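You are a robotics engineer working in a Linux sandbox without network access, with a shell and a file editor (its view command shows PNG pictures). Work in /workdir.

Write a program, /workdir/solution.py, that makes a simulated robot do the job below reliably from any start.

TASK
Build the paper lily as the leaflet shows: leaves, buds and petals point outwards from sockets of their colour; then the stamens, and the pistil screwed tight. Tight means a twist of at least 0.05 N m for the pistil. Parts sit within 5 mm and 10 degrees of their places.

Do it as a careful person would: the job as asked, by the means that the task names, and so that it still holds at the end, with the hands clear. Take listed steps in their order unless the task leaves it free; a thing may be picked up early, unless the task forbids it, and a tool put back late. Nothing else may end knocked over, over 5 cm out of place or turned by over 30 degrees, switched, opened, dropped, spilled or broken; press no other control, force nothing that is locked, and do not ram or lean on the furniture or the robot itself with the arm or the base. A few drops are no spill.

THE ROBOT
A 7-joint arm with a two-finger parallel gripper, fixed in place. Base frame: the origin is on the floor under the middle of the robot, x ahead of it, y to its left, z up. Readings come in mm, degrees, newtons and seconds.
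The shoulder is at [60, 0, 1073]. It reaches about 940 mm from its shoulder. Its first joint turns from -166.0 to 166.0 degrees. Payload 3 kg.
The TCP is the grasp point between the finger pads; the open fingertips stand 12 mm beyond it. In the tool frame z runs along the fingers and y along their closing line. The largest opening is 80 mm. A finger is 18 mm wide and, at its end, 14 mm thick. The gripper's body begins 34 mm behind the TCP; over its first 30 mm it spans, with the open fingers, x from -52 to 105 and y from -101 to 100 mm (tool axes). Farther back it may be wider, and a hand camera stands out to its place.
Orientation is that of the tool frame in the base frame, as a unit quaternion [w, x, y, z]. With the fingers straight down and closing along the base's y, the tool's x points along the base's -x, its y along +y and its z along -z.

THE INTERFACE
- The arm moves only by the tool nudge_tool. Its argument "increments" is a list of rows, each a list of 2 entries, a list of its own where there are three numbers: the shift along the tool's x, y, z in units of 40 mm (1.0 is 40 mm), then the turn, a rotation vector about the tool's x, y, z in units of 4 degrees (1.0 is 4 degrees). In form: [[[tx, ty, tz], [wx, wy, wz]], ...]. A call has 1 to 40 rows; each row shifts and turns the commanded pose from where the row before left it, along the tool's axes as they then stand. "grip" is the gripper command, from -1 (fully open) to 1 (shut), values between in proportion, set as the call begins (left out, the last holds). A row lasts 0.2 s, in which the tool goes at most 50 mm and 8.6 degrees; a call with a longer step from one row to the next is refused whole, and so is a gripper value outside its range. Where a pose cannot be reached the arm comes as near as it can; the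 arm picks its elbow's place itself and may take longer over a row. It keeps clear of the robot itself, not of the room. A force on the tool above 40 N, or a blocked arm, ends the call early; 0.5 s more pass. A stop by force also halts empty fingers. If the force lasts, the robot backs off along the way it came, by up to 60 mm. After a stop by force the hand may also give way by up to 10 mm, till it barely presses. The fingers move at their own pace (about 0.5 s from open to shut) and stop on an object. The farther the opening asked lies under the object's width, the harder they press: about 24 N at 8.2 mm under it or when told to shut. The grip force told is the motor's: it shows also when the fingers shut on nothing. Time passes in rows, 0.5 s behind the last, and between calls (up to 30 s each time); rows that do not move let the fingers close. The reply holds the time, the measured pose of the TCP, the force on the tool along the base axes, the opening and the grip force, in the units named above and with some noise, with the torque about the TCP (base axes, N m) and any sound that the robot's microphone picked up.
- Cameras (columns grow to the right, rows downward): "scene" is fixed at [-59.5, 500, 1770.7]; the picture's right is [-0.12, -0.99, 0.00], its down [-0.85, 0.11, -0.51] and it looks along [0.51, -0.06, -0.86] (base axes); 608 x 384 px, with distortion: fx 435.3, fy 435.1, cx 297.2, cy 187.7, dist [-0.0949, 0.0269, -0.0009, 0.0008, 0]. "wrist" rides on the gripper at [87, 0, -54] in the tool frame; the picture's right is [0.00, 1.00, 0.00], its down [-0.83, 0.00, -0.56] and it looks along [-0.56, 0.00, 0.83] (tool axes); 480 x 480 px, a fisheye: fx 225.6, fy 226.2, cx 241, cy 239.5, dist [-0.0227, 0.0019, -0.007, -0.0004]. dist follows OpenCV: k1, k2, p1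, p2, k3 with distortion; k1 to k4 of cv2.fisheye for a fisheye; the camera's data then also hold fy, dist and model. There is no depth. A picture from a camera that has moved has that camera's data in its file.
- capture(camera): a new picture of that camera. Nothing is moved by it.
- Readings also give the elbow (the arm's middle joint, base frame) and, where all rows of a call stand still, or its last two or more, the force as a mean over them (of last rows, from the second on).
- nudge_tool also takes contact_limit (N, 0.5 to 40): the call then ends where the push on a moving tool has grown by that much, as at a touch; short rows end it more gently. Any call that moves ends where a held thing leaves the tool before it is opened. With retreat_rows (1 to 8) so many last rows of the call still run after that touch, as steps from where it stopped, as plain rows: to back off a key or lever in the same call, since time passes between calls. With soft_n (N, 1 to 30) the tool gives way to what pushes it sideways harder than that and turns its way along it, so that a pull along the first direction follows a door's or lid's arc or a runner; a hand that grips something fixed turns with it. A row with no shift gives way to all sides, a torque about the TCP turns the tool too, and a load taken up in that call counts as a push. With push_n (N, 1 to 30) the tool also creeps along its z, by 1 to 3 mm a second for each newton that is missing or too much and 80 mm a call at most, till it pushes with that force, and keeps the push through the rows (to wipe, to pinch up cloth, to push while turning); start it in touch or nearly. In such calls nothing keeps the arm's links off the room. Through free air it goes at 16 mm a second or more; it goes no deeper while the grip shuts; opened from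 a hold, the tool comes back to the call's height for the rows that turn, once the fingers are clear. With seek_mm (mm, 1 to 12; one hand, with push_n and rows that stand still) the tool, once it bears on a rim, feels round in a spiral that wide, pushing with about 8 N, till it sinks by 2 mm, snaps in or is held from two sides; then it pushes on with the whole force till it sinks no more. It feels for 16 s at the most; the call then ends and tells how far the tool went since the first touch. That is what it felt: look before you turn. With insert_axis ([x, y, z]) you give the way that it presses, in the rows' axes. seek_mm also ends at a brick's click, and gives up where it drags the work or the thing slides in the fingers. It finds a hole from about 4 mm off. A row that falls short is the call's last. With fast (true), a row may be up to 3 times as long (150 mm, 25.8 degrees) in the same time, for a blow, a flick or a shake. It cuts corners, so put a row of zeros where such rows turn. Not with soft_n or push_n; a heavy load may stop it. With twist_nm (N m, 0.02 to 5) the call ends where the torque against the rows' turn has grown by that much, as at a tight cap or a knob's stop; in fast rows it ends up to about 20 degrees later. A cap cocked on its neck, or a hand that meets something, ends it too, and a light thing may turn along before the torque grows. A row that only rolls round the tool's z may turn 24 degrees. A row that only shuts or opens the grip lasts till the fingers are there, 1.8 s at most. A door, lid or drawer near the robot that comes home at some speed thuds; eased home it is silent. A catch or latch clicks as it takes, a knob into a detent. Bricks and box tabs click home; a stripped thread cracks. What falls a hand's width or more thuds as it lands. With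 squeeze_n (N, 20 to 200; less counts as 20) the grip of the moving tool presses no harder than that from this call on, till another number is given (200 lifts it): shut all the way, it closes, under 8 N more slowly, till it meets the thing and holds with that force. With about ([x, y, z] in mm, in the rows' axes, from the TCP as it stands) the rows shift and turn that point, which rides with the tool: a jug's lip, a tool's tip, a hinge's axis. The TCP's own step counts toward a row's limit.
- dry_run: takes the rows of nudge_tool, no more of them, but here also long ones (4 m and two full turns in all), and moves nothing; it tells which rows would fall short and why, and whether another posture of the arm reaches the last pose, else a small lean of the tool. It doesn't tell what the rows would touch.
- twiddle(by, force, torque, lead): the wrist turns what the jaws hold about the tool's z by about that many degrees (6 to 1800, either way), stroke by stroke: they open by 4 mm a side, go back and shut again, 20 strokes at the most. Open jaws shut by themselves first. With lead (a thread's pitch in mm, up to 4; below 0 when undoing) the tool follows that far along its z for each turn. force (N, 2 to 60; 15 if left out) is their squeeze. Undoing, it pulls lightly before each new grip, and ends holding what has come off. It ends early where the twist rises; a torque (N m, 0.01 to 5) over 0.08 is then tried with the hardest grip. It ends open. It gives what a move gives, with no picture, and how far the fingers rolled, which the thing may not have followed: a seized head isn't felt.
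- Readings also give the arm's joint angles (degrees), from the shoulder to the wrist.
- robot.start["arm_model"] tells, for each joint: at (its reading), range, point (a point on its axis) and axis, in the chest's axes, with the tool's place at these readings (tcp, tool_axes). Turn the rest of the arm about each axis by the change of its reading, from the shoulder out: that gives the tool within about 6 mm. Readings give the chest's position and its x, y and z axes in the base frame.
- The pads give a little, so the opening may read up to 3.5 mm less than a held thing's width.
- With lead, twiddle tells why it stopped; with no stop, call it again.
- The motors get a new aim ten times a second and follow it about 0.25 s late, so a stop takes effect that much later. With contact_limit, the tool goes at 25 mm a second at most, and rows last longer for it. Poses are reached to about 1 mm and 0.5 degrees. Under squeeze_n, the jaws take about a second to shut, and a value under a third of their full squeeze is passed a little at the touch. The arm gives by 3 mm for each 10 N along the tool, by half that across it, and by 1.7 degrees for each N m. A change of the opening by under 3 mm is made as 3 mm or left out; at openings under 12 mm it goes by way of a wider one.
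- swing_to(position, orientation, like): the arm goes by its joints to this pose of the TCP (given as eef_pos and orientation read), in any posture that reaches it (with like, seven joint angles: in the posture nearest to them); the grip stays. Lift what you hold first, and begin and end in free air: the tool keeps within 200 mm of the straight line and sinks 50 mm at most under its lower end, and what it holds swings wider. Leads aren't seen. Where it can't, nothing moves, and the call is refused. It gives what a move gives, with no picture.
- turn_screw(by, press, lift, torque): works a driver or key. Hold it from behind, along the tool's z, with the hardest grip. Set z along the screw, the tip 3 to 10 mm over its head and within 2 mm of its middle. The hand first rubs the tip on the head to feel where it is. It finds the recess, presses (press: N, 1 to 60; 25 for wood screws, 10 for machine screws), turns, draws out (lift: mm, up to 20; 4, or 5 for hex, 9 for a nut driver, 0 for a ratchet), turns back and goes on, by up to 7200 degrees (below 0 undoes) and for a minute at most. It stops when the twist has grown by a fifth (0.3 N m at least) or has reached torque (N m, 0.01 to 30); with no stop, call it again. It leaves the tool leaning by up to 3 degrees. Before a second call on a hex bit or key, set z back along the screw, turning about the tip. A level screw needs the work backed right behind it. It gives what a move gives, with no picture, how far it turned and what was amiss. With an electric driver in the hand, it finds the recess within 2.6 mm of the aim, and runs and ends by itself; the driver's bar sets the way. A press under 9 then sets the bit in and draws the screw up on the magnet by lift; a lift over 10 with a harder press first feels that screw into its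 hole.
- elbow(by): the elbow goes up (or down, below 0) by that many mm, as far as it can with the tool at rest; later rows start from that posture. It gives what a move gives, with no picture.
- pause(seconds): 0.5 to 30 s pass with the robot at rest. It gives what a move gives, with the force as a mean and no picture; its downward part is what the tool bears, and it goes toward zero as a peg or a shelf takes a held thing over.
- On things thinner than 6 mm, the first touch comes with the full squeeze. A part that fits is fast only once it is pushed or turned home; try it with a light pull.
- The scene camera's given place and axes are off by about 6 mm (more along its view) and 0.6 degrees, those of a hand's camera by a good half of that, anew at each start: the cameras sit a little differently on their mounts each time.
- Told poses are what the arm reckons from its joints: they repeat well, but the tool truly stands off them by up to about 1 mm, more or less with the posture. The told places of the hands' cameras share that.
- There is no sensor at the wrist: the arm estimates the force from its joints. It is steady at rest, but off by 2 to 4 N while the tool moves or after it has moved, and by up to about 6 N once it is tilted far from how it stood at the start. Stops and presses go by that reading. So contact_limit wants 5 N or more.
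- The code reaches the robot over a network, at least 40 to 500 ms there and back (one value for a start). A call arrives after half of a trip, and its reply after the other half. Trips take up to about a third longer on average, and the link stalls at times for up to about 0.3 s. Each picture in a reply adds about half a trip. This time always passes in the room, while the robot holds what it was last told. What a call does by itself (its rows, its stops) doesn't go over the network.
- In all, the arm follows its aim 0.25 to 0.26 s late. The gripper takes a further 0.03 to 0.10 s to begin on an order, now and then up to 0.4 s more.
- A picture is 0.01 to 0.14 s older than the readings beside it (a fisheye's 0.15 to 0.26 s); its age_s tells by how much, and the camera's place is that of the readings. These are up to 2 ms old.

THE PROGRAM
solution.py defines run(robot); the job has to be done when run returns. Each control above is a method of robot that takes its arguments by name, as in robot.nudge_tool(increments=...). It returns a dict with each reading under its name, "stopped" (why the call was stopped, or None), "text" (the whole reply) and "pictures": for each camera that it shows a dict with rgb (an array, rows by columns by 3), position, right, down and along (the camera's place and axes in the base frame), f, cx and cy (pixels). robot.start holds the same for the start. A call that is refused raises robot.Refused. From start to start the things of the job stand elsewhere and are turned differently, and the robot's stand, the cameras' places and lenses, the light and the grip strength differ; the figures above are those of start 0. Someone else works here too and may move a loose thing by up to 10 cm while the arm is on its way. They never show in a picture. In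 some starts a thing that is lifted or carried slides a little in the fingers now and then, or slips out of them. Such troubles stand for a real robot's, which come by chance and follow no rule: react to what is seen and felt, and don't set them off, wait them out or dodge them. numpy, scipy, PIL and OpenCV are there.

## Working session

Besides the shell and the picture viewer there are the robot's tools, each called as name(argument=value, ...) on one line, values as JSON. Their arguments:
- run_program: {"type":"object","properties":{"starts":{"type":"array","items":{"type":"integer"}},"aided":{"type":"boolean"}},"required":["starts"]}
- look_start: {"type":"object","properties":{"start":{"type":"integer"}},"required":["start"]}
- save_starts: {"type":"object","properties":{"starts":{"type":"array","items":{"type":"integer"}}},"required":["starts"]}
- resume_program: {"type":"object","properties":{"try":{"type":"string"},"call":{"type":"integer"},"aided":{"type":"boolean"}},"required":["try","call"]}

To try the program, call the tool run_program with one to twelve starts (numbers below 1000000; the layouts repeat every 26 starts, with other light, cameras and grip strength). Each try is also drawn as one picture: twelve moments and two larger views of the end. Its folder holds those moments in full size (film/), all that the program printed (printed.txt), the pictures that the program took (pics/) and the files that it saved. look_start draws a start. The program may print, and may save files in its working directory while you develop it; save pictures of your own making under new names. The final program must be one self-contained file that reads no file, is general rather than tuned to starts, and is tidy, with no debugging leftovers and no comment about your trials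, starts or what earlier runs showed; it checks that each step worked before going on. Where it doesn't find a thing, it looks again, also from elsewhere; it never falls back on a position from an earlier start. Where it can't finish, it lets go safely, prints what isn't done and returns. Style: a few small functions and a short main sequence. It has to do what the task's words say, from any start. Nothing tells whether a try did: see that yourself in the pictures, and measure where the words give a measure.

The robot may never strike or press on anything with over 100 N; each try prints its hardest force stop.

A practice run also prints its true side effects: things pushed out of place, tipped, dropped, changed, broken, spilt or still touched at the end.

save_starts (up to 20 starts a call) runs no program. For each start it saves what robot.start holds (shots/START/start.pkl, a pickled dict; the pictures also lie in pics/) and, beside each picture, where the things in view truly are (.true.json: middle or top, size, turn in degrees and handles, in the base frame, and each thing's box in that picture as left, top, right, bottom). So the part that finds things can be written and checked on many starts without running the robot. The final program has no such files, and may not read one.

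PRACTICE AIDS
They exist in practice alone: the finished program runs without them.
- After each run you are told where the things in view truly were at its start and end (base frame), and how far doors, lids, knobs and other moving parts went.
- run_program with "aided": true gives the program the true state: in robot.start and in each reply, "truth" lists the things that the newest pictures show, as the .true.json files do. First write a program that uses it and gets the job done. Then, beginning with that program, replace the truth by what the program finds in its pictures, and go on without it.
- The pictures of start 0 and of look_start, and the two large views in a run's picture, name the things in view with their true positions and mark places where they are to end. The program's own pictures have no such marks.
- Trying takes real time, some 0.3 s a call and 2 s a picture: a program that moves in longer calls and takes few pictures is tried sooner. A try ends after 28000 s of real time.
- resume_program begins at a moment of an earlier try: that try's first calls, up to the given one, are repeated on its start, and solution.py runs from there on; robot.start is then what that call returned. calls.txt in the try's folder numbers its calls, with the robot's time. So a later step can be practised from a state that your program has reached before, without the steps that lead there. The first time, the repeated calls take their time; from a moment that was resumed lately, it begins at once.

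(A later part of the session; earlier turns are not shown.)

run_program(starts=[141,156,157,158,159,160])

```text
start 141: the program ran to its end; ended at 1907 s after 1177 calls; force stops 0; side effects: none; picture: runs/056_start141/film.png
truly, at the start (base frame, mm): flower stand middle [573.0, 395.0, 809.0], turned -130.0 degrees; paper leaf middle [120.0, 576.0, 749.0], turned 6.0 degrees; paper leaf middle [433.0, 594.0, 745.0], turned 121.0 degrees; paper leaf middle [300.0, 309.0, 745.0], turned -78.0 degrees; paper bud middle [932.0, 46.0, 747.0], turned -168.0 degrees; paper bud middle [766.0, -118.0, 747.0], turned 168.0 degrees; pink petal middle [416.0, 428.0, 745.0], turned -111.0 degrees; pink petal middle [187.0, 731.0, 745.0], turned 171.0 degrees; pink petal middle [347.0, 711.0, 745.0], turned -65.0 degrees; red petal middle [462.0, 262.0, 746.0], turned 20.0 degrees; red petal middle [811.0, 282.0, 746.0], turned 75.0 degrees; red petal middle [581.0, 7.0, 746.0], turned 112.0 degrees; stamen ring middle [673.0, 139.0, 775.0], turned 102.0 degrees; pistil middle [629.0, 85.0, 783.0], turned -135.0 degrees; peg board middle [672.0, 106.0, 750.0], turned -45.0 degrees
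truly, at the end (base frame, mm): flower stand middle [573.0, 395.0, 809.0], turned -130.0 degrees; paper leaf middle [591.0, 494.0, 780.0], turned 80.0 degrees; paper leaf middle [478.0, 361.0, 780.0], turned -160.0 degrees; paper leaf middle [650.0, 330.0, 780.0], turned -40.0 degrees; paper bud middle [656.0, 425.0, 786.0], turned 20.0 degrees; paper bud middle [557.0, 308.0, 786.0], turned -100.0 degrees; pink petal middle [510.0, 372.0, 852.0], turned -160.0 degrees; pink petal middle [585.0, 461.0, 852.0], turned 80.0 degrees; pink petal middle [624.0, 351.0, 852.0], turned -40.0 degrees; red petal middle [525.0, 435.0, 865.0], turned 140.0 degrees; red petal middle [561.0, 333.0, 865.0], turned -100.0 degrees; red petal middle [632.0, 416.0, 865.0], turned 20.0 degrees; stamen ring middle [573.0, 395.0, 879.0], turned -155.0 degrees; pistil middle [573.0, 395.0, 902.0], turned 18.0 degrees; leaflet middle [633.0, 668.0, 873.0], turned -49.0 degrees; peg board middle [247.0, 530.0, 750.0], turned -45.0 degrees
mounted 13 calls 1177 cpu 166 MB 323 troubles 5

start 156: the program ran to its end; ended at 2454 s after 1406 calls; force stops 0; side effects: none; picture: runs/056_start156/film.png
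truly, at the start (base frame, mm): flower stand middle [544.0, 403.0, 809.0], turned -45.0 degrees; paper leaf middle [432.0, 698.0, 745.0], turned 75.0 degrees; paper leaf middle [264.0, 546.0, 767.0], turned 45.0 degrees; paper leaf middle [364.0, 376.0, 745.0], turned -79.0 degrees; paper bud middle [645.0, 468.0, 747.0], turned 41.0 degrees; paper bud middle [895.0, -4.0, 747.0], turned 176.0 degrees; pink petal middle [263.0, 421.0, 749.0], turned 47.0 degrees; pink petal middle [347.0, 767.0, 745.0], turned -159.0 degrees; pink petal middle [476.0, 578.0, 745.0], turned 139.0 degrees; red petal middle [726.0, 250.0, 751.0], turned -110.0 degrees; red petal middle [908.0, 273.0, 746.0], turned 2.0 degrees; red petal middle [826.0, 135.0, 751.0], turned 98.0 degrees; stamen ring middle [489.0, 275.0, 766.0], turned 25.0 degrees; pistil middle [663.0, 140.0, 783.0], turned -138.0 degrees; peg board middle [707.0, 158.0, 750.0], turned -48.0 degrees
truly, at the end (base frame, mm): flower stand middle [544.0, 402.0, 809.0], turned -46.0 degrees; paper leaf middle [448.0, 430.0, 780.0], turned 164.0 degrees; paper leaf middle [569.0, 304.0, 780.0], turned -76.0 degrees; paper leaf middle [617.0, 472.0, 780.0], turned 44.0 degrees; paper bud middle [629.0, 378.0, 786.0], turned -16.0 degrees; paper bud middle [523.0, 488.0, 786.0], turned 104.0 degrees; pink petal middle [480.0, 421.0, 852.0], turned 164.0 degrees; pink petal middle [561.0, 337.0, 852.0], turned -76.0 degrees; pink petal middle [593.0, 449.0, 852.0], turned 44.0 degrees; red petal middle [499.0, 359.0, 865.0], turned -136.0 degrees; red petal middle [604.0, 385.0, 865.0], turned -16.0 degrees; red petal middle [529.0, 463.0, 865.0], turned 104.0 degrees; stamen ring middle [544.0, 402.0, 879.0], turned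 69.0 degrees; pistil middle [544.0, 402.0, 902.0], turned -39.0 degrees; leaflet middle [770.0, 608.0, 873.0], turned -44.0 degrees; peg board middle [283.0, 566.0, 750.0], turned -45.0 degrees
mounted 13 calls 1406 cpu 157 MB 316 troubles 5

start 157: the program ran to its end; ended at 2269 s after 1250 calls; force stops 0; side effects: none; picture: runs/056_start157/film.png
truly, at the start (base frame, mm): flower stand middle [311.0, 391.0, 809.0], turned 63.0 degrees; paper leaf middle [3.0, 668.0, 749.0], turned -52.0 degrees; paper leaf middle [296.0, 847.0, 745.0], turned -45.0 degrees; paper leaf middle [316.0, 637.0, 745.0], turned -48.0 degrees; paper bud middle [639.0, -37.0, 747.0], turned 32.0 degrees; paper bud middle [554.0, 64.0, 750.0], turned -91.0 degrees; pink petal middle [43.0, 782.0, 749.0], turned -51.0 degrees; pink petal middle [166.0, 477.0, 749.0], turned 85.0 degrees; pink petal middle [402.0, 522.0, 745.0], turned -115.0 degrees; red petal middle [528.0, 396.0, 746.0], turned 41.0 degrees; red petal middle [583.0, 270.0, 773.0], turned 44.0 degrees; red petal middle [635.0, 217.0, 773.0], turned 44.0 degrees; stamen ring middle [776.0, 281.0, 766.0], turned 142.0 degrees; pistil middle [462.0, 173.0, 783.0], turned -136.0 degrees; peg board middle [98.0, 599.0, 750.0], turned -42.0 degrees
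truly, at the end (base frame, mm): flower stand middle [310.0, 391.0, 809.0], turned 63.0 degrees; paper leaf middle [394.0, 446.0, 780.0], turned 33.0 degrees; paper leaf middle [316.0, 290.0, 780.0], turned -87.0 degrees; paper leaf middle [220.0, 436.0, 780.0], turned 153.0 degrees; paper bud middle [236.0, 342.0, 786.0], turned -147.0 degrees; paper bud middle [304.0, 479.0, 786.0], turned 93.0 degrees; pink petal middle [366.0, 428.0, 852.0], turned 33.0 degrees; pink petal middle [314.0, 324.0, 852.0], turned -87.0 degrees; pink petal middle [250.0, 421.0, 852.0], turned 153.0 degrees; red petal middle [367.0, 363.0, 866.0], turned -27.0 degrees; red petal middle [258.0, 356.0, 865.0], turned -147.0 degrees; red petal middle [306.0, 453.0, 865.0], turned 93.0 degrees; stamen ring middle [310.0, 391.0, 879.0], turned -177.0 degrees; pistil middle [310.0, 391.0, 902.0], turned 33.0 degrees; peg board middle [98.0, 599.0, 750.0], turned -42.0 degrees; leaflet middle [564.0, 643.0, 873.0], turned -49.0 degrees
mounted 13 calls 1250 cpu 117 MB 315 troubles 3

start 158: the program ran to its end; ended at 2024 s after 1120 calls; force stops 0; side effects: none; picture: runs/056_start158/film.png
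truly, at the start (base frame, mm): flower stand middle [629.0, 290.0, 809.0], turned 41.0 degrees; paper leaf middle [188.0, 647.0, 745.0], turned 19.0 degrees; paper leaf middle [477.0, 357.0, 745.0], turned 58.0 degrees; paper leaf middle [320.0, 560.0, 749.0], turned -101.0 degrees; paper bud middle [587.0, -89.0, 738.0], turned 50.0 degrees; paper bud middle [734.0, -134.0, 747.0], turned 124.0 degrees; pink petal middle [370.0, 728.0, 745.0], turned -163.0 degrees; pink petal middle [484.0, 496.0, 745.0], turned 79.0 degrees; pink petal middle [334.0, 277.0, 745.0], turned 64.0 degrees; red petal middle [529.0, 77.0, 746.0], turned -104.0 degrees; red petal middle [890.0, 150.0, 746.0], turned 165.0 degrees; red petal middle [818.0, 19.0, 756.0], turned 163.0 degrees; stamen ring middle [441.0, 237.0, 766.0], turned 53.0 degrees; pistil middle [629.0, 14.0, 783.0], turned -135.0 degrees; peg board middle [247.0, 460.0, 750.0], turned -45.0 degrees
truly, at the end (base frame, mm): flower stand middle [629.0, 289.0, 809.0], turned 41.0 degrees; paper leaf middle [564.0, 366.0, 780.0], turned 131.0 degrees; paper leaf middle [728.0, 308.0, 780.0], turned 11.0 degrees; paper leaf middle [596.0, 194.0, 780.0], turned -109.0 degrees; paper bud middle [542.0, 273.0, 786.0], turned -169.0 degrees; paper bud middle [658.0, 373.0, 786.0], turned 71.0 degrees; pink petal middle [607.0, 226.0, 852.0], turned -109.0 degrees; pink petal middle [585.0, 340.0, 852.0], turned 131.0 degrees; pink petal middle [695.0, 302.0, 852.0], turned 11.0 degrees; red petal middle [650.0, 348.0, 865.0], turned 71.0 degrees; red petal middle [568.0, 278.0, 865.0], turned -169.0 degrees; red petal middle [670.0, 242.0, 865.0], turned -49.0 degrees; stamen ring middle [629.0, 289.0, 879.0], turned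 161.0 degrees; pistil middle [629.0, 289.0, 902.0], turned -153.0 degrees; leaflet middle [746.0, 489.0, 873.0], turned -43.0 degrees; peg board middle [671.0, 34.0, 750.0], turned -45.0 degrees
mounted 13 calls 1120 cpu 149 MB 322 troubles 3

start 159: the program ran to its end; ended at 2364 s after 1670 calls; force stops 0; side effects: none; picture: runs/056_start159/film.png
truly, at the start (base frame, mm): flower stand middle [600.0, 297.0, 809.0], turned -134.0 degrees; paper leaf middle [596.0, 608.0, 745.0], turned 116.0 degrees; paper leaf middle [138.0, 490.0, 745.0], turned -62.0 degrees; paper leaf middle [284.0, 390.0, 749.0], turned 62.0 degrees; paper bud middle [693.0, 161.0, 750.0], turned 153.0 degrees; paper bud middle [787.0, -138.0, 750.0], turned -71.0 degrees; pink petal middle [629.0, 444.0, 745.0], turned -21.0 degrees; pink petal middle [408.0, 330.0, 745.0], turned -175.0 degrees; pink petal middle [519.0, 540.0, 745.0], turned -166.0 degrees; red petal middle [489.0, 201.0, 746.0], turned 81.0 degrees; red petal middle [881.0, 187.0, 746.0], turned -11.0 degrees; red petal middle [914.0, -71.0, 746.0], turned 3.0 degrees; stamen ring middle [757.0, 355.0, 766.0], turned 40.0 degrees; pistil middle [695.0, -17.0, 783.0], turned -130.0 degrees; peg board middle [298.0, 500.0, 750.0], turned -42.0 degrees
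truly, at the end (base frame, mm): flower stand middle [600.0, 297.0, 809.0], turned -135.0 degrees; paper leaf middle [503.0, 271.0, 780.0], turned -165.0 degrees; paper leaf middle [671.0, 225.0, 780.0], turned -45.0 degrees; paper leaf middle [626.0, 394.0, 780.0], turned 75.0 degrees; paper bud middle [685.0, 320.0, 786.0], turned 15.0 degrees; paper bud middle [577.0, 211.0, 786.0], turned -105.0 degrees; pink petal middle [617.0, 362.0, 852.0], turned 75.0 degrees; pink petal middle [647.0, 249.0, 852.0], turned -45.0 degrees; pink petal middle [535.0, 279.0, 852.0], turned -165.0 degrees; red petal middle [583.0, 236.0, 865.0], turned -105.0 degrees; red petal middle [660.0, 313.0, 865.0], turned 15.0 degrees; red petal middle [556.0, 341.0, 865.0], turned 135.0 degrees; stamen ring middle [600.0, 297.0, 879.0], turned 33.0 degrees; pistil middle [600.0, 297.0, 902.0], turned -83.0 degrees; leaflet middle [875.0, 466.0, 873.0], turned -47.0 degrees; peg board middle [298.0, 499.0, 750.0], turned -42.0 degrees
mounted 13 calls 1670 cpu 117 MB 317 troubles 0

start 160: the program ran to its end; ended at 1907 s after 1240 calls; force stops 0; side effects: none; picture: runs/056_start160/film.png
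truly, at the start (base frame, mm): flower stand middle [635.0, 343.0, 809.0], turned 117.0 degrees; paper leaf middle [255.0, 707.0, 745.0], turned 133.0 degrees; paper leaf middle [306.0, 296.0, 745.0], turned 129.0 degrees; paper leaf middle [527.0, 497.0, 745.0], turned -149.0 degrees; paper bud middle [660.0, 235.0, 747.0], turned -79.0 degrees; paper bud middle [588.0, 18.0, 747.0], turned -46.0 degrees; pink petal middle [494.0, 298.0, 745.0], turned -42.0 degrees; pink petal middle [496.0, 572.0, 745.0], turned 55.0 degrees; pink petal middle [469.0, 188.0, 745.0], turned -129.0 degrees; red petal middle [566.0, 150.0, 746.0], turned -53.0 degrees; red petal middle [829.0, 269.0, 746.0], turned 62.0 degrees; red petal middle [854.0, -3.0, 751.0], turned 177.0 degrees; stamen ring middle [817.0, -143.0, 766.0], turned 125.0 degrees; pistil middle [700.0, 14.0, 783.0], turned -135.0 degrees; peg board middle [318.0, 460.0, 750.0], turned -45.0 degrees
truly, at the end (base frame, mm): flower stand middle [636.0, 343.0, 809.0], turned 117.0 degrees; paper leaf middle [720.0, 288.0, 780.0], turned -33.0 degrees; paper leaf middle [546.0, 297.0, 780.0], turned -153.0 degrees; paper leaf middle [641.0, 443.0, 780.0], turned 87.0 degrees; paper bud middle [562.0, 391.0, 786.0], turned 147.0 degrees; paper bud middle [631.0, 254.0, 786.0], turned -93.0 degrees; pink petal middle [692.0, 306.0, 852.0], turned -33.0 degrees; pink petal middle [639.0, 410.0, 852.0], turned 87.0 degrees; pink petal middle [576.0, 312.0, 852.0], turned -153.0 degrees; red petal middle [691.0, 371.0, 865.0], turned 27.0 degrees; red petal middle [632.0, 280.0, 865.0], turned -93.0 degrees; red petal middle [583.0, 377.0, 865.0], turned 147.0 degrees; stamen ring middle [635.0, 343.0, 879.0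], turned 176.0 degrees; pistil middle [636.0, 343.0, 902.0], turned -90.0 degrees; leaflet middle [812.0, 549.0, 873.0], turned -46.0 degrees; peg board middle [317.0, 459.0, 750.0], turned -45.0 degrees
mounted 13 calls 1240 cpu 111 MB 320 troubles 2
```

```bash
cd /workdir && cp -r src tmp/src_v13; ./tr 056 | cut -c1-500; sed -n 1,284p src/p2_vision.py
```

```text
056_start141 moves 21: c359 bud slipped;c398 bud gone;c800 red slipped;c1043 pistil slipped;c1088 pistil gone;
056_start156 moves 31: c551 pink slipped;c697 red gone;c761 red gone;c1007 red slipped;
056_start157 moves 21: 
056_start158 moves 23: c724 red slipped;c758 fingers missed red;c792 fingers missed red;
056_start159 moves 25: 
056_start160 moves 23: c1045 stamen ring slipped;c1084 stamen ring gone;


# ---------------------------------------------------------------- pictures

# Typical values of log(blue / green) and log(red / green) under white light.
HUES = {"table": [(0.11, -0.13), (0.0, -0.13)], "white": [(0, 0), (-0.08, 0.04)],
        "wood": [(-0.2, 0.05), (-0.22, 0.16), (-0.38, 0.2)], "yellow": [(-0.5, 0.03), (-0.7, 0.1)],
        "green": [(-0.55, -0.4), (-0.3, -0.3)], "lime": [(-0.38, -0.13), (-0.22, -0.12)],
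        "pink": [(0.11, 0.11), (0.18, 0.35), (0, 0.25)], "red": [(0.22, 0.7), (0, 0.6)],
        "orange": [(-0.42, 0.45), (-0.25, 0.35)]}
# How far each hue speaks for a colour.
COLOURS = {"table": {"table": 1}, "wood": {"wood": 1}, "stone": {"white": 1}, "crimson": {"red": 1},
           "orange": {"orange": 1, "pink": 0.8, "red": 0.6, "wood": 0.3}, "green": {"green": 1, "lime": 0.8},
           "lime": {"lime": 1, "green": 0.9, "yellow": 0.4}, "yellow": {"yellow": 1, "lime": 0.4},
           "pink": {"pink": 1, "white": 0.5}, "red": {"red": 1, "pink": 0.6, "white": 0.35},
           "blush": {"pink": 1, "red": -2}}


@lru_cache
def palette(colour):
    """How much each chroma looks like a colour, as a table."""
    chromas = np.moveaxis(np.mgrid[-64:64, -64:64], 0, -1) / 50
    nearness = {name: sum(np.exp(-((chromas - hue) ** 2).sum(-1) / 0.007) for hue in hues)
                for name, hues in HUES.items()}
    likeness = sum(share * nearness[name] for name, share in COLOURS[colour].items()) / sum(nearness.values())
    return likeness.astype(np.float32)


def lookup(layer, pixels):
    flat = np.float32(pixels).reshape(-1, pixels.shape[-2], 2)
    return cv2.remap(layer, flat, None, cv2.INTER_LINEAR).reshape(pixels.shape[:-1] + layer.shape[2:])


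class Camera:
    """The fisheye on the wrist."""
    NEAREST = 21  # it shows nothing that is closer

    def __init__(self, picture, tool):
        self.focus, self.centre = np.array([[picture["f"], picture["fy"]], [picture["cx"], picture["cy"]]])
        self.lens = [*picture["dist"][::-1], 1]
        told = shift(picture["position"])
        told[:3, :3] = Rotation.from_matrix(np.c_[picture["right"], picture["down"], picture["along"]]).as_matrix()
        self.mount = inverse(tool) @ told
        white = np.median(picture["rgb"][420:460, 200:280], axis=(0, 1))  # the gripper's body
        self.gain = np.float32(white[1] / white)
        rows, columns = np.indices(picture["rgb"].shape[:2])
        self.open = np.float32(np.hypot(columns - self.centre[0], rows - self.centre[1]) < self.focus[0])

    def pixels(self, points):
        """Where points in the camera's frame show."""
        across = np.hypot(points[..., 0], points[..., 1]) + 1e-9
        angle = np.minimum(np.arctan2(across, points[..., 2]), 1.5)
        scale = angle * np.polyval(self.lens, angle ** 2) / across
        return points[..., :2] * scale[..., None] * self.focus + self.centre

    def outline(self, shape, pose):
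        """Points on the borders between a shape's colours: their places on it, normals and colours."""
        pixels = self.pixels(apply(pose, shape.corners))
        fine = (pixels - pixels.min(0) + 4) * 3
        drawing = np.zeros(np.int32(fine.max(0)[::-1] + 13), np.uint8)
        sides, first = [], 0
        for index, piece in enumerate(shape.pieces):
            hull = first + cv2.convexHull(np.float32(fine[first:first + len(piece)]), returnPoints=False)[:, 0]
            cv2.fillConvexPoly(drawing, np.int32(fine[hull] * 16), int(shape.groups[index]), 8, 4)
            sides.append(np.c_[hull, np.roll(hull, -1), np.full(len(hull), index)])
            first += len(piece)
        starts, ends, owners = np.vstack(sides).T
        runs = fine[ends] - fine[starts]
        lengths = np.linalg.norm(runs, axis=1) + 1e-9
        marks = np.arange(1, lengths.sum(), 5)
        side = np.searchsorted(np.cumsum(lengths), marks)
        share = (1 - (np.cumsum(lengths)[side] - marks) / lengths[side])[:, None]
        normals = runs[side, ::-1] * (1, -1) / lengths[side, None]
        probes = np.int32(fine[starts[side]] + runs[side] * share + np.multiply.outer([-3, -1, 2, 6], normals) + 0.5)
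        inside = drawing[probes[..., 1], probes[..., 0]] == shape.groups[owners[side]]
        points = shape.corners[starts[side]] * (1 - share) + shape.corners[ends[side]] * share
        keep = inside[0] & inside[1] & ~inside[2] & ~inside[3] & (apply(pose, points)[:, 2] > self.NEAREST)
        return points[keep], normals[keep], shape.colours[owners[side]][keep]


class View:
    """A picture with the pose of the tool that took it."""

    def __init__(self, camera, rgb, tool, opening):
        self.camera, self.tool, self.opening = camera, tool, opening
        image = rgb * camera.gain
        self.image = np.where(rgb > 250, np.maximum(image, image[..., 1:2]), image)
        logs = np.log(cv2.GaussianBlur(self.image, (0, 0), 0.7) + 12)
        self.chroma = np.uint8(np.clip((logs[..., [2, 0]] - logs[..., 1:2]) * 50 + 64.5, 0, 127))
        self.layers = {"dark": np.clip((160 - self.image.mean(-1)) / 120, 0, 1)}
        self.unexplained = camera.open.copy()
        self.depth = np.full_like(camera.open, 9999)  # how far off the things are that are known to be in view

    @cached_property
    def visible(self):
        mask = self.camera.open.copy()
        self.blot(mask, screen(self.opening), self.tool)
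        return mask

    def pose(self, mount=None):
        return self.tool @ (self.camera.mount if mount is None else mount)

    def pixels(self, points):
        return self.camera.pixels(apply(inverse(self.pose()), points))

    def blot(self, mask, pieces, pose):
        """Clears what these pieces cover in a mask."""
        for piece in pieces:
            hull = cv2.convexHull(np.int32(self.pixels(apply(pose, piece)) + 0.5))
            cv2.fillConvexPoly(mask, hull, 0)
            cv2.polylines(mask, [hull], True, 0, 2)

    def behind(self, *things):
        """This view, for measuring what some things may partly hide."""
        points = apply(inverse(self.pose()), np.vstack([thing.skin for thing in things] + [-Z]))
        columns, rows = np.int32(self.camera.pixels(points) + 0.5).clip(0, len(self.depth) - 1).T
        view, depth = copy(self), np.full_like(self.depth, 9999)
        np.minimum.at(depth, (rows, columns), np.float32(np.linalg.norm(points, axis=1)))
        near = cv2.morphologyEx(np.where(depth < 70, depth, 9999), cv2.MORPH_OPEN, np.ones((21, 21)))  # without gaps
        view.depth = np.minimum(self.depth, cv2.erode(np.minimum(depth, near), np.ones((7, 7))))
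        return view

    def shows(self, points, pixels):
        """How far points in the camera's frame are in plain view."""
        return lookup(self.visible, pixels) * (lookup(self.depth, pixels) > np.linalg.norm(points, axis=-1) - 6)

    def layer(self, colour):
        if colour not in self.layers:
            self.layers[colour] = palette(colour)[self.chroma[..., 0], self.chroma[..., 1]]
        return self.layers[colour]

    def edges(self, shape, pose, reach):
        """For points on a shape's outline, the edge within reach: points, normals, edge pixels and weights."""
        points, normals, colours = self.camera.outline(shape, pose)
        pixels = self.camera.pixels(apply(pose, points))
        if len(points) and shape.name != "pads":
            keep = self.shows(apply(pose, points), pixels) > 0.99
            points, normals, colours, pixels = points[keep], normals[keep], colours[keep], pixels[keep]
        if not len(points):
            return points, normals, pixels, np.zeros(0)
        steps = np.arange(-reach - 2.5, reach + 2.6, 0.5)
        lines = pixels[:, None] + normals[:, None] * steps[:, None]
        image, likeness = lookup(self.image, lines), np.zeros(lines.shape[:2])
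        for colour in set(colours):
            likeness[colours == colour] = lookup(self.layer(colour), lines[colours == colour])
        slope = np.linalg.norm(image[:, 6:-4] - image[:, 4:-6], axis=2)
        drop = np.clip((likeness[:, :-10] + likeness[:, 2:-8] - likeness[:, 8:-2] - likeness[:, 10:]) / 1.2, 0.02, 1)
        merit = slope * drop * np.exp(-0.5 * (steps[5:-5] / reach) ** 2)
        rows, best = np.arange(len(points)), merit.argmax(1)
        for _ in range(2):
            best = np.clip(best, 1, slope.shape[1] - 2)
            before, top, after = (slope[rows, best + step] for step in (-1, 0, 1))
            bend = np.minimum(before - 2 * top + after, -1e-6)
            offset = steps[5:-5][best] + np.clip((before - after) / bend / 4, -1, 1)
            best = best + np.argmax([before, top, after], 0) - 1
        return points, normals, pixels + normals * offset[:, None], np.clip(merit.max(1) / 10, 0, 1)


# ---------------------------------------------------------------- fitting shapes to pictures

def align(scene, doubt, reaches):
    """Finds the unknowns with which the outlines lie on the edges, and the share of outline that does.

    scene(unknowns) lists (view, shape, pose in the camera); doubt tells how far each unknown may be from 0.
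    """
    unknowns = np.zeros(len(doubt))
    for reach in reaches:
        found = [view.edges(shape, pose, reach) for view, shape, pose in scene(unknowns)]
        sure = np.concatenate([weights for *_, weights in found])
        share = np.concatenate([np.full(len(weights), 25 / max(len(weights), 25)) for *_, weights in found])

        def misses(values):
            return np.concatenate([((view.camera.pixels(apply(pose, points)) - targets) * normals).sum(1)
                                   for (view, _, pose), (points, normals, targets, _) in zip(scene(values), found)])

        miss = misses(unknowns)
        slopes = np.transpose([misses(unknowns + step) - miss for step in np.diag(doubt) / 1000]) * 1000
        change, noise = np.zeros(len(doubt)), 0.25 * reach
        for _ in range(4):
            weighted = slopes.T * sure * share / (noise ** 2 + (miss + slopes @ change) ** 2)
            change = -np.linalg.solve(weighted @ slopes + np.eye(len(doubt)), weighted @ miss + unknowns / doubt)
        unknowns = unknowns + change * doubt
    return unknowns, (sure / (1 + misses(unknowns) ** 4)).sum() / max(len(sure), 30)


WIDE = (16, 12, 8, 5, 3, 2, 1.5)  # reaches, in pixels, for an outline that may be far off


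def refine(shape, pose, views, doubt=(6, 10), reaches=(6, 4, 3, 2, 1.5), held=False):
    """The pose near a given one that fits the views best, and how well it does.

    A held part's pose is in the tool frame, and it turns about the pads.
    """
    pivot = shift(7 * Z if held else pose[:3, 3])

    def moved(twist):
        return twisted(pivot, twist) @ inverse(pivot) @ pose

    def scene(twist):
        return [(view, shape, inverse(view.camera.mount if held else view.pose()) @ moved(twist)) for view in views]
    twist, quality = align(scene, np.repeat(doubt, 6 // len(doubt)), reaches)
    return moved(twist), quality


def track(shape, pose, views, doubt, held=False):
    """The fit close to a known pose, unless one farther off is clearly better."""
    near = refine(shape, pose, views, doubt, (5, 3, 2, 1.5), held)
    far = refine(shape, pose, views, np.multiply(doubt, 6), WIDE, held)
    return far if far[1] > max(1.3 * near[1], 0.4) else near


def calibrate(camera, views, stand=None):
    """Finds how the camera really sits, from the pads and, if given, from the stand."""
    mount = camera.mount

    def scene(unknowns):
        moved = twisted(mount, unknowns[:6])
        seen = [(view, pads(view.opening), inverse(moved)) for view in views[:3]]
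        return seen + [(view, STAND, inverse(view.pose(moved)) @ twisted(stand.pose, unknowns[6:]))
                       for view in views if stand]
    reaches = (5, 3, 2, 1.5, 1.5) if stand else WIDE
    unknowns, _ = align(scene, np.r_[4, 4, 4, 0.4, 0.4, 0.4, 4, 4, 1, 0.2, 0.2, 5], reaches)
    camera.mount = twisted(mount, unknowns[:6])
    if stand:
        stand.pose = twisted(stand.pose, unknowns[6:])


def agreement(shape, poses, views):
    """For many poses, the share of a shape that shows in its own colours, less the share that does not."""
    points, normals, colours = shape.probes
    total = 0
    for view in views:
        local = inverse(view.pose()) @ poses
        spots = points @ local[:, :3, :3].transpose(0, 2, 1) + local[:, None, :3, 3]
        pixels = view.camera.pixels(spots)
        facing = abs(np.einsum("pnd,pd->pn", normals @ local[:, :3, :3].transpose(0, 2, 1), spots[:, 0]))
        area = facing / np.linalg.norm(spots[:, :1], axis=2) * view.shows(spots, pixels)
        for colour in set(colours):
            own = colours == colour
            total += (area[:, own] * (2 * lookup(view.layer(colour), pixels[:, own]) - 0.8)).sum(1)
    return total / len(views)


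# What gives each part away: a patch's place on it, colour and size, and the heights at which it may be.
MARKS = {RED: ((50, 0, 22), "crimson", 12, (12, 24, 40)), PINK: ((50, 0, 18), "blush", 12, (12, 24, 40)),
         LEAF: ((54, 0, 18), "green", 12, (12, 24, 40)), BUD: ((55, 0, 24), "yellow", 8, (9, 20, 32, 45)),
         PISTIL: ((0, 0, 60), "lime", 3, (8, 17, 60, 70)), STAMENS: ((0, 0, 9), "lime", 3, (9, 18))}


def absurdity(shape, pose):
    """How much it speaks against a fit that it lies in the table."""
    return max(0, TABLE - 5 - apply(pose, shape.corners)[:, 2].min()) / 20


def search(shape, spot, views):
    """The best pose of a part whose mark lies about a spot, in any attitude, and how well it fits."""
    random, from_mark = np.random.default_rng(0), shift(np.negative(MARKS[shape][0]))
    attitudes = list(product(range(0, 360, 15), (-15, 15), range(0, 360, 30)))
    poses = np.tile(shift(spot), (len(attitudes), 1, 1))
    poses[:, :3, :3] = Rotation.from_euler("ZYX", attitudes, degrees=True).as_matrix()
    poses = poses[np.argsort(-agreement(shape, poses @ from_mark, views))[:40]]
    for size in np.geomspace(1, 0.2, 9):
        trials = np.repeat(poses, 12, 0)
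        noise = random.normal(size=(len(trials), 6)) * size * (np.arange(len(trials)) % 12 > 0)[:, None]
        trials[:, :3, :3] = Rotation.from_rotvec(noise[:, 3:] * 0.2).as_matrix() @ trials[:, :3, :3]
        trials[:, :3, 3] += noise[:, :3] * 4
        scores = agreement(shape, trials @ from_mark, views).reshape(-1, 12)
        poses = trials.reshape(-1, 12, 4, 4)[np.arange(len(scores)), scores.argmax(1)]
    starts = []
    for pose in poses[np.argsort(-scores.max(1))]:
        if len(starts) < 5 and all(apart(pose, other)[1] > 20 for other in starts):
            starts.append(pose)
    if shape is PISTIL:  # its two ends look much alike
        starts += [pose @ pivoted(-26 * Z, X, 180) for pose in starts[:3]]
    if shape in (STAMENS, PISTIL):
        starts += [shift(spot) @ turn(Z, yaw) for yaw in (0, 20, 40)]
    poses, qualities = zip(*(refine(shape, pose @ from_mark, views, reaches=(4, 3, 2, 1.5)) for pose in starts))
    qualities = np.subtract(qualities, [absurdity(shape, pose) for pose in poses])
    best = np.argmax(qualities + agreement(shape, np.array(poses), views))
    return poses[best], qualities[best]


# ---------------------------------------------------------------- the table from above
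```

```bash
cd /workdir && ls && wc -l src/*.py && cat mk
```

```text
__pycache__
data
dev
lg
mk
pics
py
runs
shots
sm
solution.py
src
start0
tmp
tr
   96 src/p0_head.py
  209 src/p1_shapes.py
  403 src/p2_vision.py
  152 src/p3_arm.py
  265 src/p4_plan.py
  171 src/p5_scene.py
  566 src/p6_moves.py
  167 src/p7_job.py
 2029 total
#!/bin/bash
cd /workdir; cat src/p*.py > solution.py; [ "$1" = final ] || cat dev/tail.py $1 >> solution.py; python3 -m py_compile solution.py && wc -l solution.py
```

```bash
cd /workdir && cat src/p0*.py src/p1*.py
```

```text
"""Builds the paper lily. Lengths are in mm, angles in degrees, poses are 4 x 4 matrices."""
from contextlib import suppress
from copy import copy
from dataclasses import dataclass, field, replace
from functools import cached_property, lru_cache
from itertools import accumulate, chain, product, takewhile

import cv2
import numpy as np
from scipy import ndimage
from scipy.spatial import ConvexHull, cKDTree
from scipy.spatial.transform import Rotation

TABLE = 740.0
SHOULDER = np.array([60.0, 0.0, 1073.0])
MAST = np.array([-160.0, 165.0])  # the pole on the robot's plate
X, Y, Z = np.eye(3)
CHANCE = np.random.default_rng(0)  # makes a second try differ from the first


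class Trouble(Exception):
    """A step did not work out; the caller looks again and retries."""


# ---------------------------------------------------------------- poses

def unit(vector):
    return np.asarray(vector, float) / np.linalg.norm(vector)


def shift(*offset):
    pose = np.eye(4)
    pose[:3, 3] = np.hstack(offset)
    return pose


def turn(axis, angle):
    pose = np.eye(4)
    pose[:3, :3] = cv2.Rodrigues(np.radians(angle) * np.asarray(axis, float))[0]
    return pose


def apply(pose, points):
    return np.asarray(points) @ pose[:3, :3].T + pose[:3, 3]


def inverse(pose):
    return np.linalg.inv(pose)


def placed(pose, position):
    """The orientation of a pose at another position."""
    return shift(np.asarray(position) - pose[:3, 3]) @ pose


def twisted(pose, twist):
    """A pose shifted by twist[:3] and turned about its own origin by twist[3:]."""
    return placed(turn(twist[3:], 1) @ pose, pose[:3, 3] + twist[:3])


def pivoted(pivot, axis, angle):
    """A turn about an axis through a point."""
    return shift(pivot) @ turn(axis, angle) @ shift(-pivot)


def difference(pose, other):
    """The twist that takes a pose to another."""
    rotation = Rotation.from_matrix(other[:3, :3] @ pose[:3, :3].T)
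    return np.r_[other[:3, 3] - pose[:3, 3], rotation.as_rotvec(degrees=True)]


def apart(pose, other):
    """Distance and angle between two poses."""
    return np.linalg.norm(difference(pose, other).reshape(2, 3), axis=1)


def tilt(pose):
    return np.degrees(np.arccos(np.clip(pose[2, 2], -1, 1)))


def azimuth(vector):
    return np.degrees(np.arctan2(vector[1], vector[0]))


def heading(angle):
    return turn(Z, angle)[:3, 0]


def radius(position):
    return np.linalg.norm((position - SHOULDER)[..., :2], axis=-1)


def downward(camera_side, lean=0.0):
    """A tool that points down, leaning its fingers towards the camera's side."""
    return turn(Z, camera_side) @ turn(Y, -lean) @ turn(X, 180)



# ---------------------------------------------------------------- shapes

def box(low, high):
    return np.array(list(product(*zip(low, high))), float)


def pillar(width, bottom, top):
    return box((-width / 2, -width / 2, bottom), (width / 2, width / 2, top))


def prism(outline, left, right):
    """A body with the given outline in x and z."""
    return np.array([(x, y, z) for x, z in outline for y in (left, right)], float)


def spindle(start, end, radii, stations=(0, 1), sides=12):
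    """A round body with the given radii at fractions of its length."""
    along = np.subtract(end, start)
    across = unit(np.cross(along, (0.1, 1, 0.01)))
    ring = np.array([turn(unit(along), 360 * side / sides)[:3, :3] @ across for side in range(sides)])
    return np.vstack([start + station * along + size * ring for station, size in np.broadcast(stations, radii)])


def drum(size, bottom, top, sides=16):
    return spindle(bottom * Z, top * Z, size, sides=sides)


def blade(root, length, slope, belly, widths, lifts):
    """The facets of a bent sheet that grows along x, with its rims lifted."""
    stations = [0, 6, 14, 25, 37, 50, 62, 74, 84, 93, 100]
    angles = np.radians(np.polyval(slope, (np.arange(101) + 0.5) / 100))
    ahead = np.outer(np.cos(angles), X) + np.outer(np.sin(angles), Z)
    spine = root + (np.cumsum(ahead, 0) - ahead)[stations] * length / 100
    sideways = np.outer([*widths, 0.3], Y)
    upwards = np.cross(ahead[stations], Y) * np.c_[[*lifts, 0]]
    section = ((-1, 1), (-0.5, belly), (0, 0), (0.5, belly), (1, 1))
    grid = np.stack([spine + side * sideways + lift * upwards for side, lift in section], 1)
    return [grid[i:i + 2, j:j + 2].reshape(4, 3) for i in range(10) for j in range(4)]


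class Shape:
    """A thing as groups of convex pieces with their colour, listed from the bottom up."""

    def __init__(self, name, *groups, grain=1.5):
        self.name, self.layers, self.grain = name, groups, grain
        self.colours = np.array([colour for colour, pieces in groups for _ in pieces])
        self.groups = np.array([index + 1 for index, (_, pieces) in enumerate(groups) for _ in pieces])
        self.pieces = [piece for _, pieces in groups for piece in pieces]
        self.corners = np.vstack(self.pieces)

    @cached_property
    def facets(self):
        """Triangles, their normals scaled by the area that they can show, and their colours."""
        triangles, shares, colours = [], [], []
        for piece, colour in zip(self.pieces, self.colours):
            faces = [[0, 1, 2], [1, 2, 3]] if len(piece) == 4 else ConvexHull(piece).simplices
            triangles += list(piece[faces])
            shares += [0.5 if len(piece) == 4 else 0.25] * len(faces)
            colours += [colour] * len(faces)
        a, b, c = np.swapaxes(triangles, 0, 1)
        return np.array(triangles), np.cross(b - a, c - a) * np.c_[shares], np.array(colours)

    @cached_property
    def probes(self):
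        """A few points spread evenly over the surface, their normals (scaled to a total of 1) and their colours."""
        triangles, normals, colours = self.facets
        areas = np.linalg.norm(normals, axis=1)
        picks = np.searchsorted(np.cumsum(areas), np.linspace(0.002, 0.998, 200) * areas.sum())
        points = np.einsum("nk,nkd->nd", np.random.default_rng(0).dirichlet([1, 1, 1], 200), triangles[picks])
        return points, normals[picks] / areas[picks, None] / 200, colours[picks]

    @cached_property
    def skin(self):
        """Points all over the surface, for checking clearances."""
        points = []
        for a, b, c in self.facets[0]:
            steps = int(np.linalg.norm([b - a, c - a, c - b], axis=1).max() / self.grain) + 1
            i, j = np.triu_indices(steps + 1)
            points.append(a + np.outer(i / steps, b - a) + np.outer(1 - j / steps, c - a))
        points = np.vstack(points)
        return points[np.unique(np.round(points / self.grain), axis=0, return_index=True)[1]]

    @cached_property
    def middle(self):
        return self.probes[0].mean(0)


# Parts have their origin in the collar above the peg, x towards their tip and z up along the peg.
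PEG = [pillar(5.9, -13.9, -3.1), pillar(8.6, -3.1, 3.1)]
LEAF = Shape("leaf", ("green", PEG + blade(
    (4.5, 0, 0.6), 106.9, (-46.7, 26.4, 11.6), 0.4, (4.3, 7.6, 10.4, 13.3, 15.0, 15.4, 14.0, 11.3, 7.9, 3.7),
    (3.0, 4.8, 6.7, 7.3, 8.7, 9.6, 9.3, 5.8, 4.4, 2.6))))
PINK = Shape("pink petal", ("pink", PEG + blade(
    (2.3, 0, 0.7), 97.0, (-10.2, -28.6, 29.8), 0.3, (2.4, 8.3, 13.1, 17.7, 21.6, 22.9, 20.8, 17.1, 12.4, 6.5),
    (0.7, 1.5, 2.5, 3.1, 3.2, 5.2, 5.0, 3.3, 2.5, 1.3))))
RED = Shape("red petal", ("red", PEG + blade(
    (3.0, 0, 0.8), 96.3, (-60.6, 4.0, 34.5), 0.2, (4.0, 8.9, 14.1, 19.4, 24.3, 27.1, 25.1, 20.4, 15.1, 7.7),
    (1.1, 2.2, 3.8, 5.1, 5.6, 7.5, 8.3, 5.8, 4.0, 2.3))))
BUD = Shape(
    "bud", ("lime", [spindle((0.4, 0, 2), (8.2, 0, 9.5), 2.2), spindle((8.2, 0, 9.5), (31.2, 0, 16.5), 2.2)]),
    ("yellow", PEG + [spindle((31.2, 0, 16.5), (82.8, 0, 33), (1.2, 3.5, 6.5, 7.7, 8.9, 8.5, 7.9, 5.8, 4.0, 0.8),
                              (0, 0.06, 0.15, 0.28, 0.42, 0.56, 0.7, 0.82, 0.92, 1))]))
STAMENS = Shape("stamen ring", ("lime", [drum(7, 0, 12.7)]), ("orange", [
    apply(turn(Z, angle), spindle((21, -5.9, 49.7), (21, 5.9, 49.7), 2.1, sides=6)) for angle in range(0, 360, 60)]))
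PISTIL = Shape("pistil", ("lime", [
    spindle(0 * Z, 18.9 * Z, (5.1, 5.1, 3), (0, 0.73, 1)), drum(3, 18.9, 50.2),
    spindle(50.2 * Z, 68.1 * Z, (3, 7.9, 7.9, 5.5), (0, 0.28, 0.88, 1))]))

# Where the parts end, in the frame of the stand, in the leaflet's order.
SEATS = {shape: [turn(Z, angle) @ shift(offset, 0, height) for angle in angles] for shape, offset, height, angles in (
    (LEAF, 48, 36.6, (90, 210, 330)), (BUD, 48, 36.6, (30, 150)), (PINK, 21, 109.6, (90, 210, 330)),
    (RED, 18, 116.1, (30, 150, 270)), (STAMENS, 0, 113, (0,)), (PISTIL, 0, 128, (0,)))}

# The pitch with which a part lies on the table, the right way up.
RESTING = {LEAF: 17, PINK: 20, RED: 24}
# The attitudes in which the other parts stay put.
STEADY = {BUD: [turn(X, 80), turn(X, -80), turn(Y, 27)], STAMENS: [np.eye(4)], PISTIL: [np.eye(4)]}
# How far above its seat a part meets the stud; pegs meet their socket's rim 11 mm above it.
LEADS = {STAMENS: 25, PISTIL: 10}


def sockets(shape, depth):
    return [apply(seat, pillar(11.3, -3.1 - depth, -3.1)) for seat in SEATS[shape]]


def holes(*shapes):
    return [apply(seat, pillar(6.8, -3.2, -3.1)) for shape in shapes for seat in SEATS[shape]]


STAND = Shape(
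    "stand", ("stone", [drum(68, 0, 22, 48)]), ("green", sockets(LEAF, 11.5)), ("yellow", sockets(BUD, 11.5)),
    ("dark", holes(LEAF, BUD)), ("green", [drum(5.6, 22, 88), drum(28, 88, 94, 32), drum(7.5, 94, 113)]),
    ("pink", sockets(PINK, 12.5)), ("dark", holes(PINK)), ("crimson", sockets(RED, 19)), ("dark", holes(RED)),
    ("stone", [drum(2.7, 113, 138)]))
BOARD = Shape("board", ("wood", [box((-115, -105, 9.9), (115, 105, 10))]))  # its sides are too dark to fit
BOARD.skin = np.mgrid[-115.5:115.5:59j, -105.5:105.5:54j, 10:11].reshape(3, -1).T
HOLDER = Shape("holder", ("wood", [pillar(11.3, -14.1, -3.1)]), ("dark", [pillar(6.8, -3.2, -3.1)]))
LEAFLET = Shape("leaflet", ("stone", [prism([(-96, 0), (96, 0), (0, 268)], -210, 210)]))
EASEL = Shape("easel", ("stone", [LEAFLET.corners * (1.08, 1.04, 1.02)]), grain=7)  # the room kept round the leaflet


# How far a pose may be off, in mm and degrees, for a part that lies about and for one that was put into a socket.
LYING, SOCKETED = (3, 8), (0.8, 0.8, 0.3, 2, 2, 2)
FLAT = (4, 4, 0.1, 0.01, 0.01, 2)  # and for a thing that stands flat


@dataclass(eq=False)
class Thing:
    shape: Shape
    pose: np.ndarray
    doubt: tuple = LYING
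    barred: list = field(default_factory=list)  # the grips that have failed on it

    @property
    def middle(self):
        return apply(self.pose, self.shape.middle)

    @property
    def skin(self):
        return apply(self.pose, self.shape.skin)

    @property
    def plugged(self):
        """Whether it stands with its peg in a socket."""
        return self.shape not in LEADS and tilt(self.pose) < 10

    @property
    def grips(self):
        return [grip for grip in grips(self.shape) if grip not in self.barred]


def both_fingers(opening, *pieces):
    return [(piece + opening / 2 * Y) * (1, side, 1) for piece in pieces for side in (1, -1)]


PAD = np.array([(-9.3, -5.2), (9.3, -5.2), (9.3, 8.26), (5.4, 12.16), (-5.4, 12.16), (-9.3, 8.26)])


def pads(opening):
    """The black pads as the camera sees them, in the tool frame."""
    pad = np.vstack([prism(PAD, 0.84, 9), prism(PAD * 0.946 + (0, 0.19), 0, 0)])
    return Shape("pads", ("dark", both_fingers(opening, pad)))


def knuckles(opening):
    links = [((8, -5.2), (14.5, -5.2), (14, -18), (26, -18)), ((14, -18), (27, -18), (11, -24), (11, -35), (27, -35))]
    return both_fingers(opening, *(np.array([(x, y, z) for x in (-10, 10) for y, z in link]) for link in links))


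def screen(opening):
    """The parts of the hand that block the camera's view."""
    body = [prism([(21, -35.7), (28, -100)], y, y + 20) for y in range(-100, 100, 20)]
    return both_fingers(opening, prism(PAD, 0, 14)) + knuckles(opening) + body


def fingers(opening):
    return both_fingers(opening, box((-9, 0, -6), (9, 14, 12.2))) + knuckles(opening)


SHUT_FINGERS = Shape("fingers", ("dark", fingers(0)), grain=2.5)
LENS = (87, 0, -54)
# The rest of the hand: body, connector, camera, the camera's bracket, the flange's plug and buttons, and wrist.
PALM = [np.vstack([box((-x, -y, z), (x, y, -60)) for x, y, z in (
            (21, 60, -34.7), (13, 92, -34.7), (15, 98, -39.5), (20, 102, -48), (28, 102, -100))]),
        box((-52, -17, -82), (-25, 17, -45)), prism([(100, -53), (116, -72), (93, -87), (77, -68)], -15, 15),
        prism([(25, -92), (80, -67), (88, -82), (25, -110)], -6, 6),
        box((-32, -103, -148), (32, 103, -100)), drum(52, -270, -100, 8)]
```

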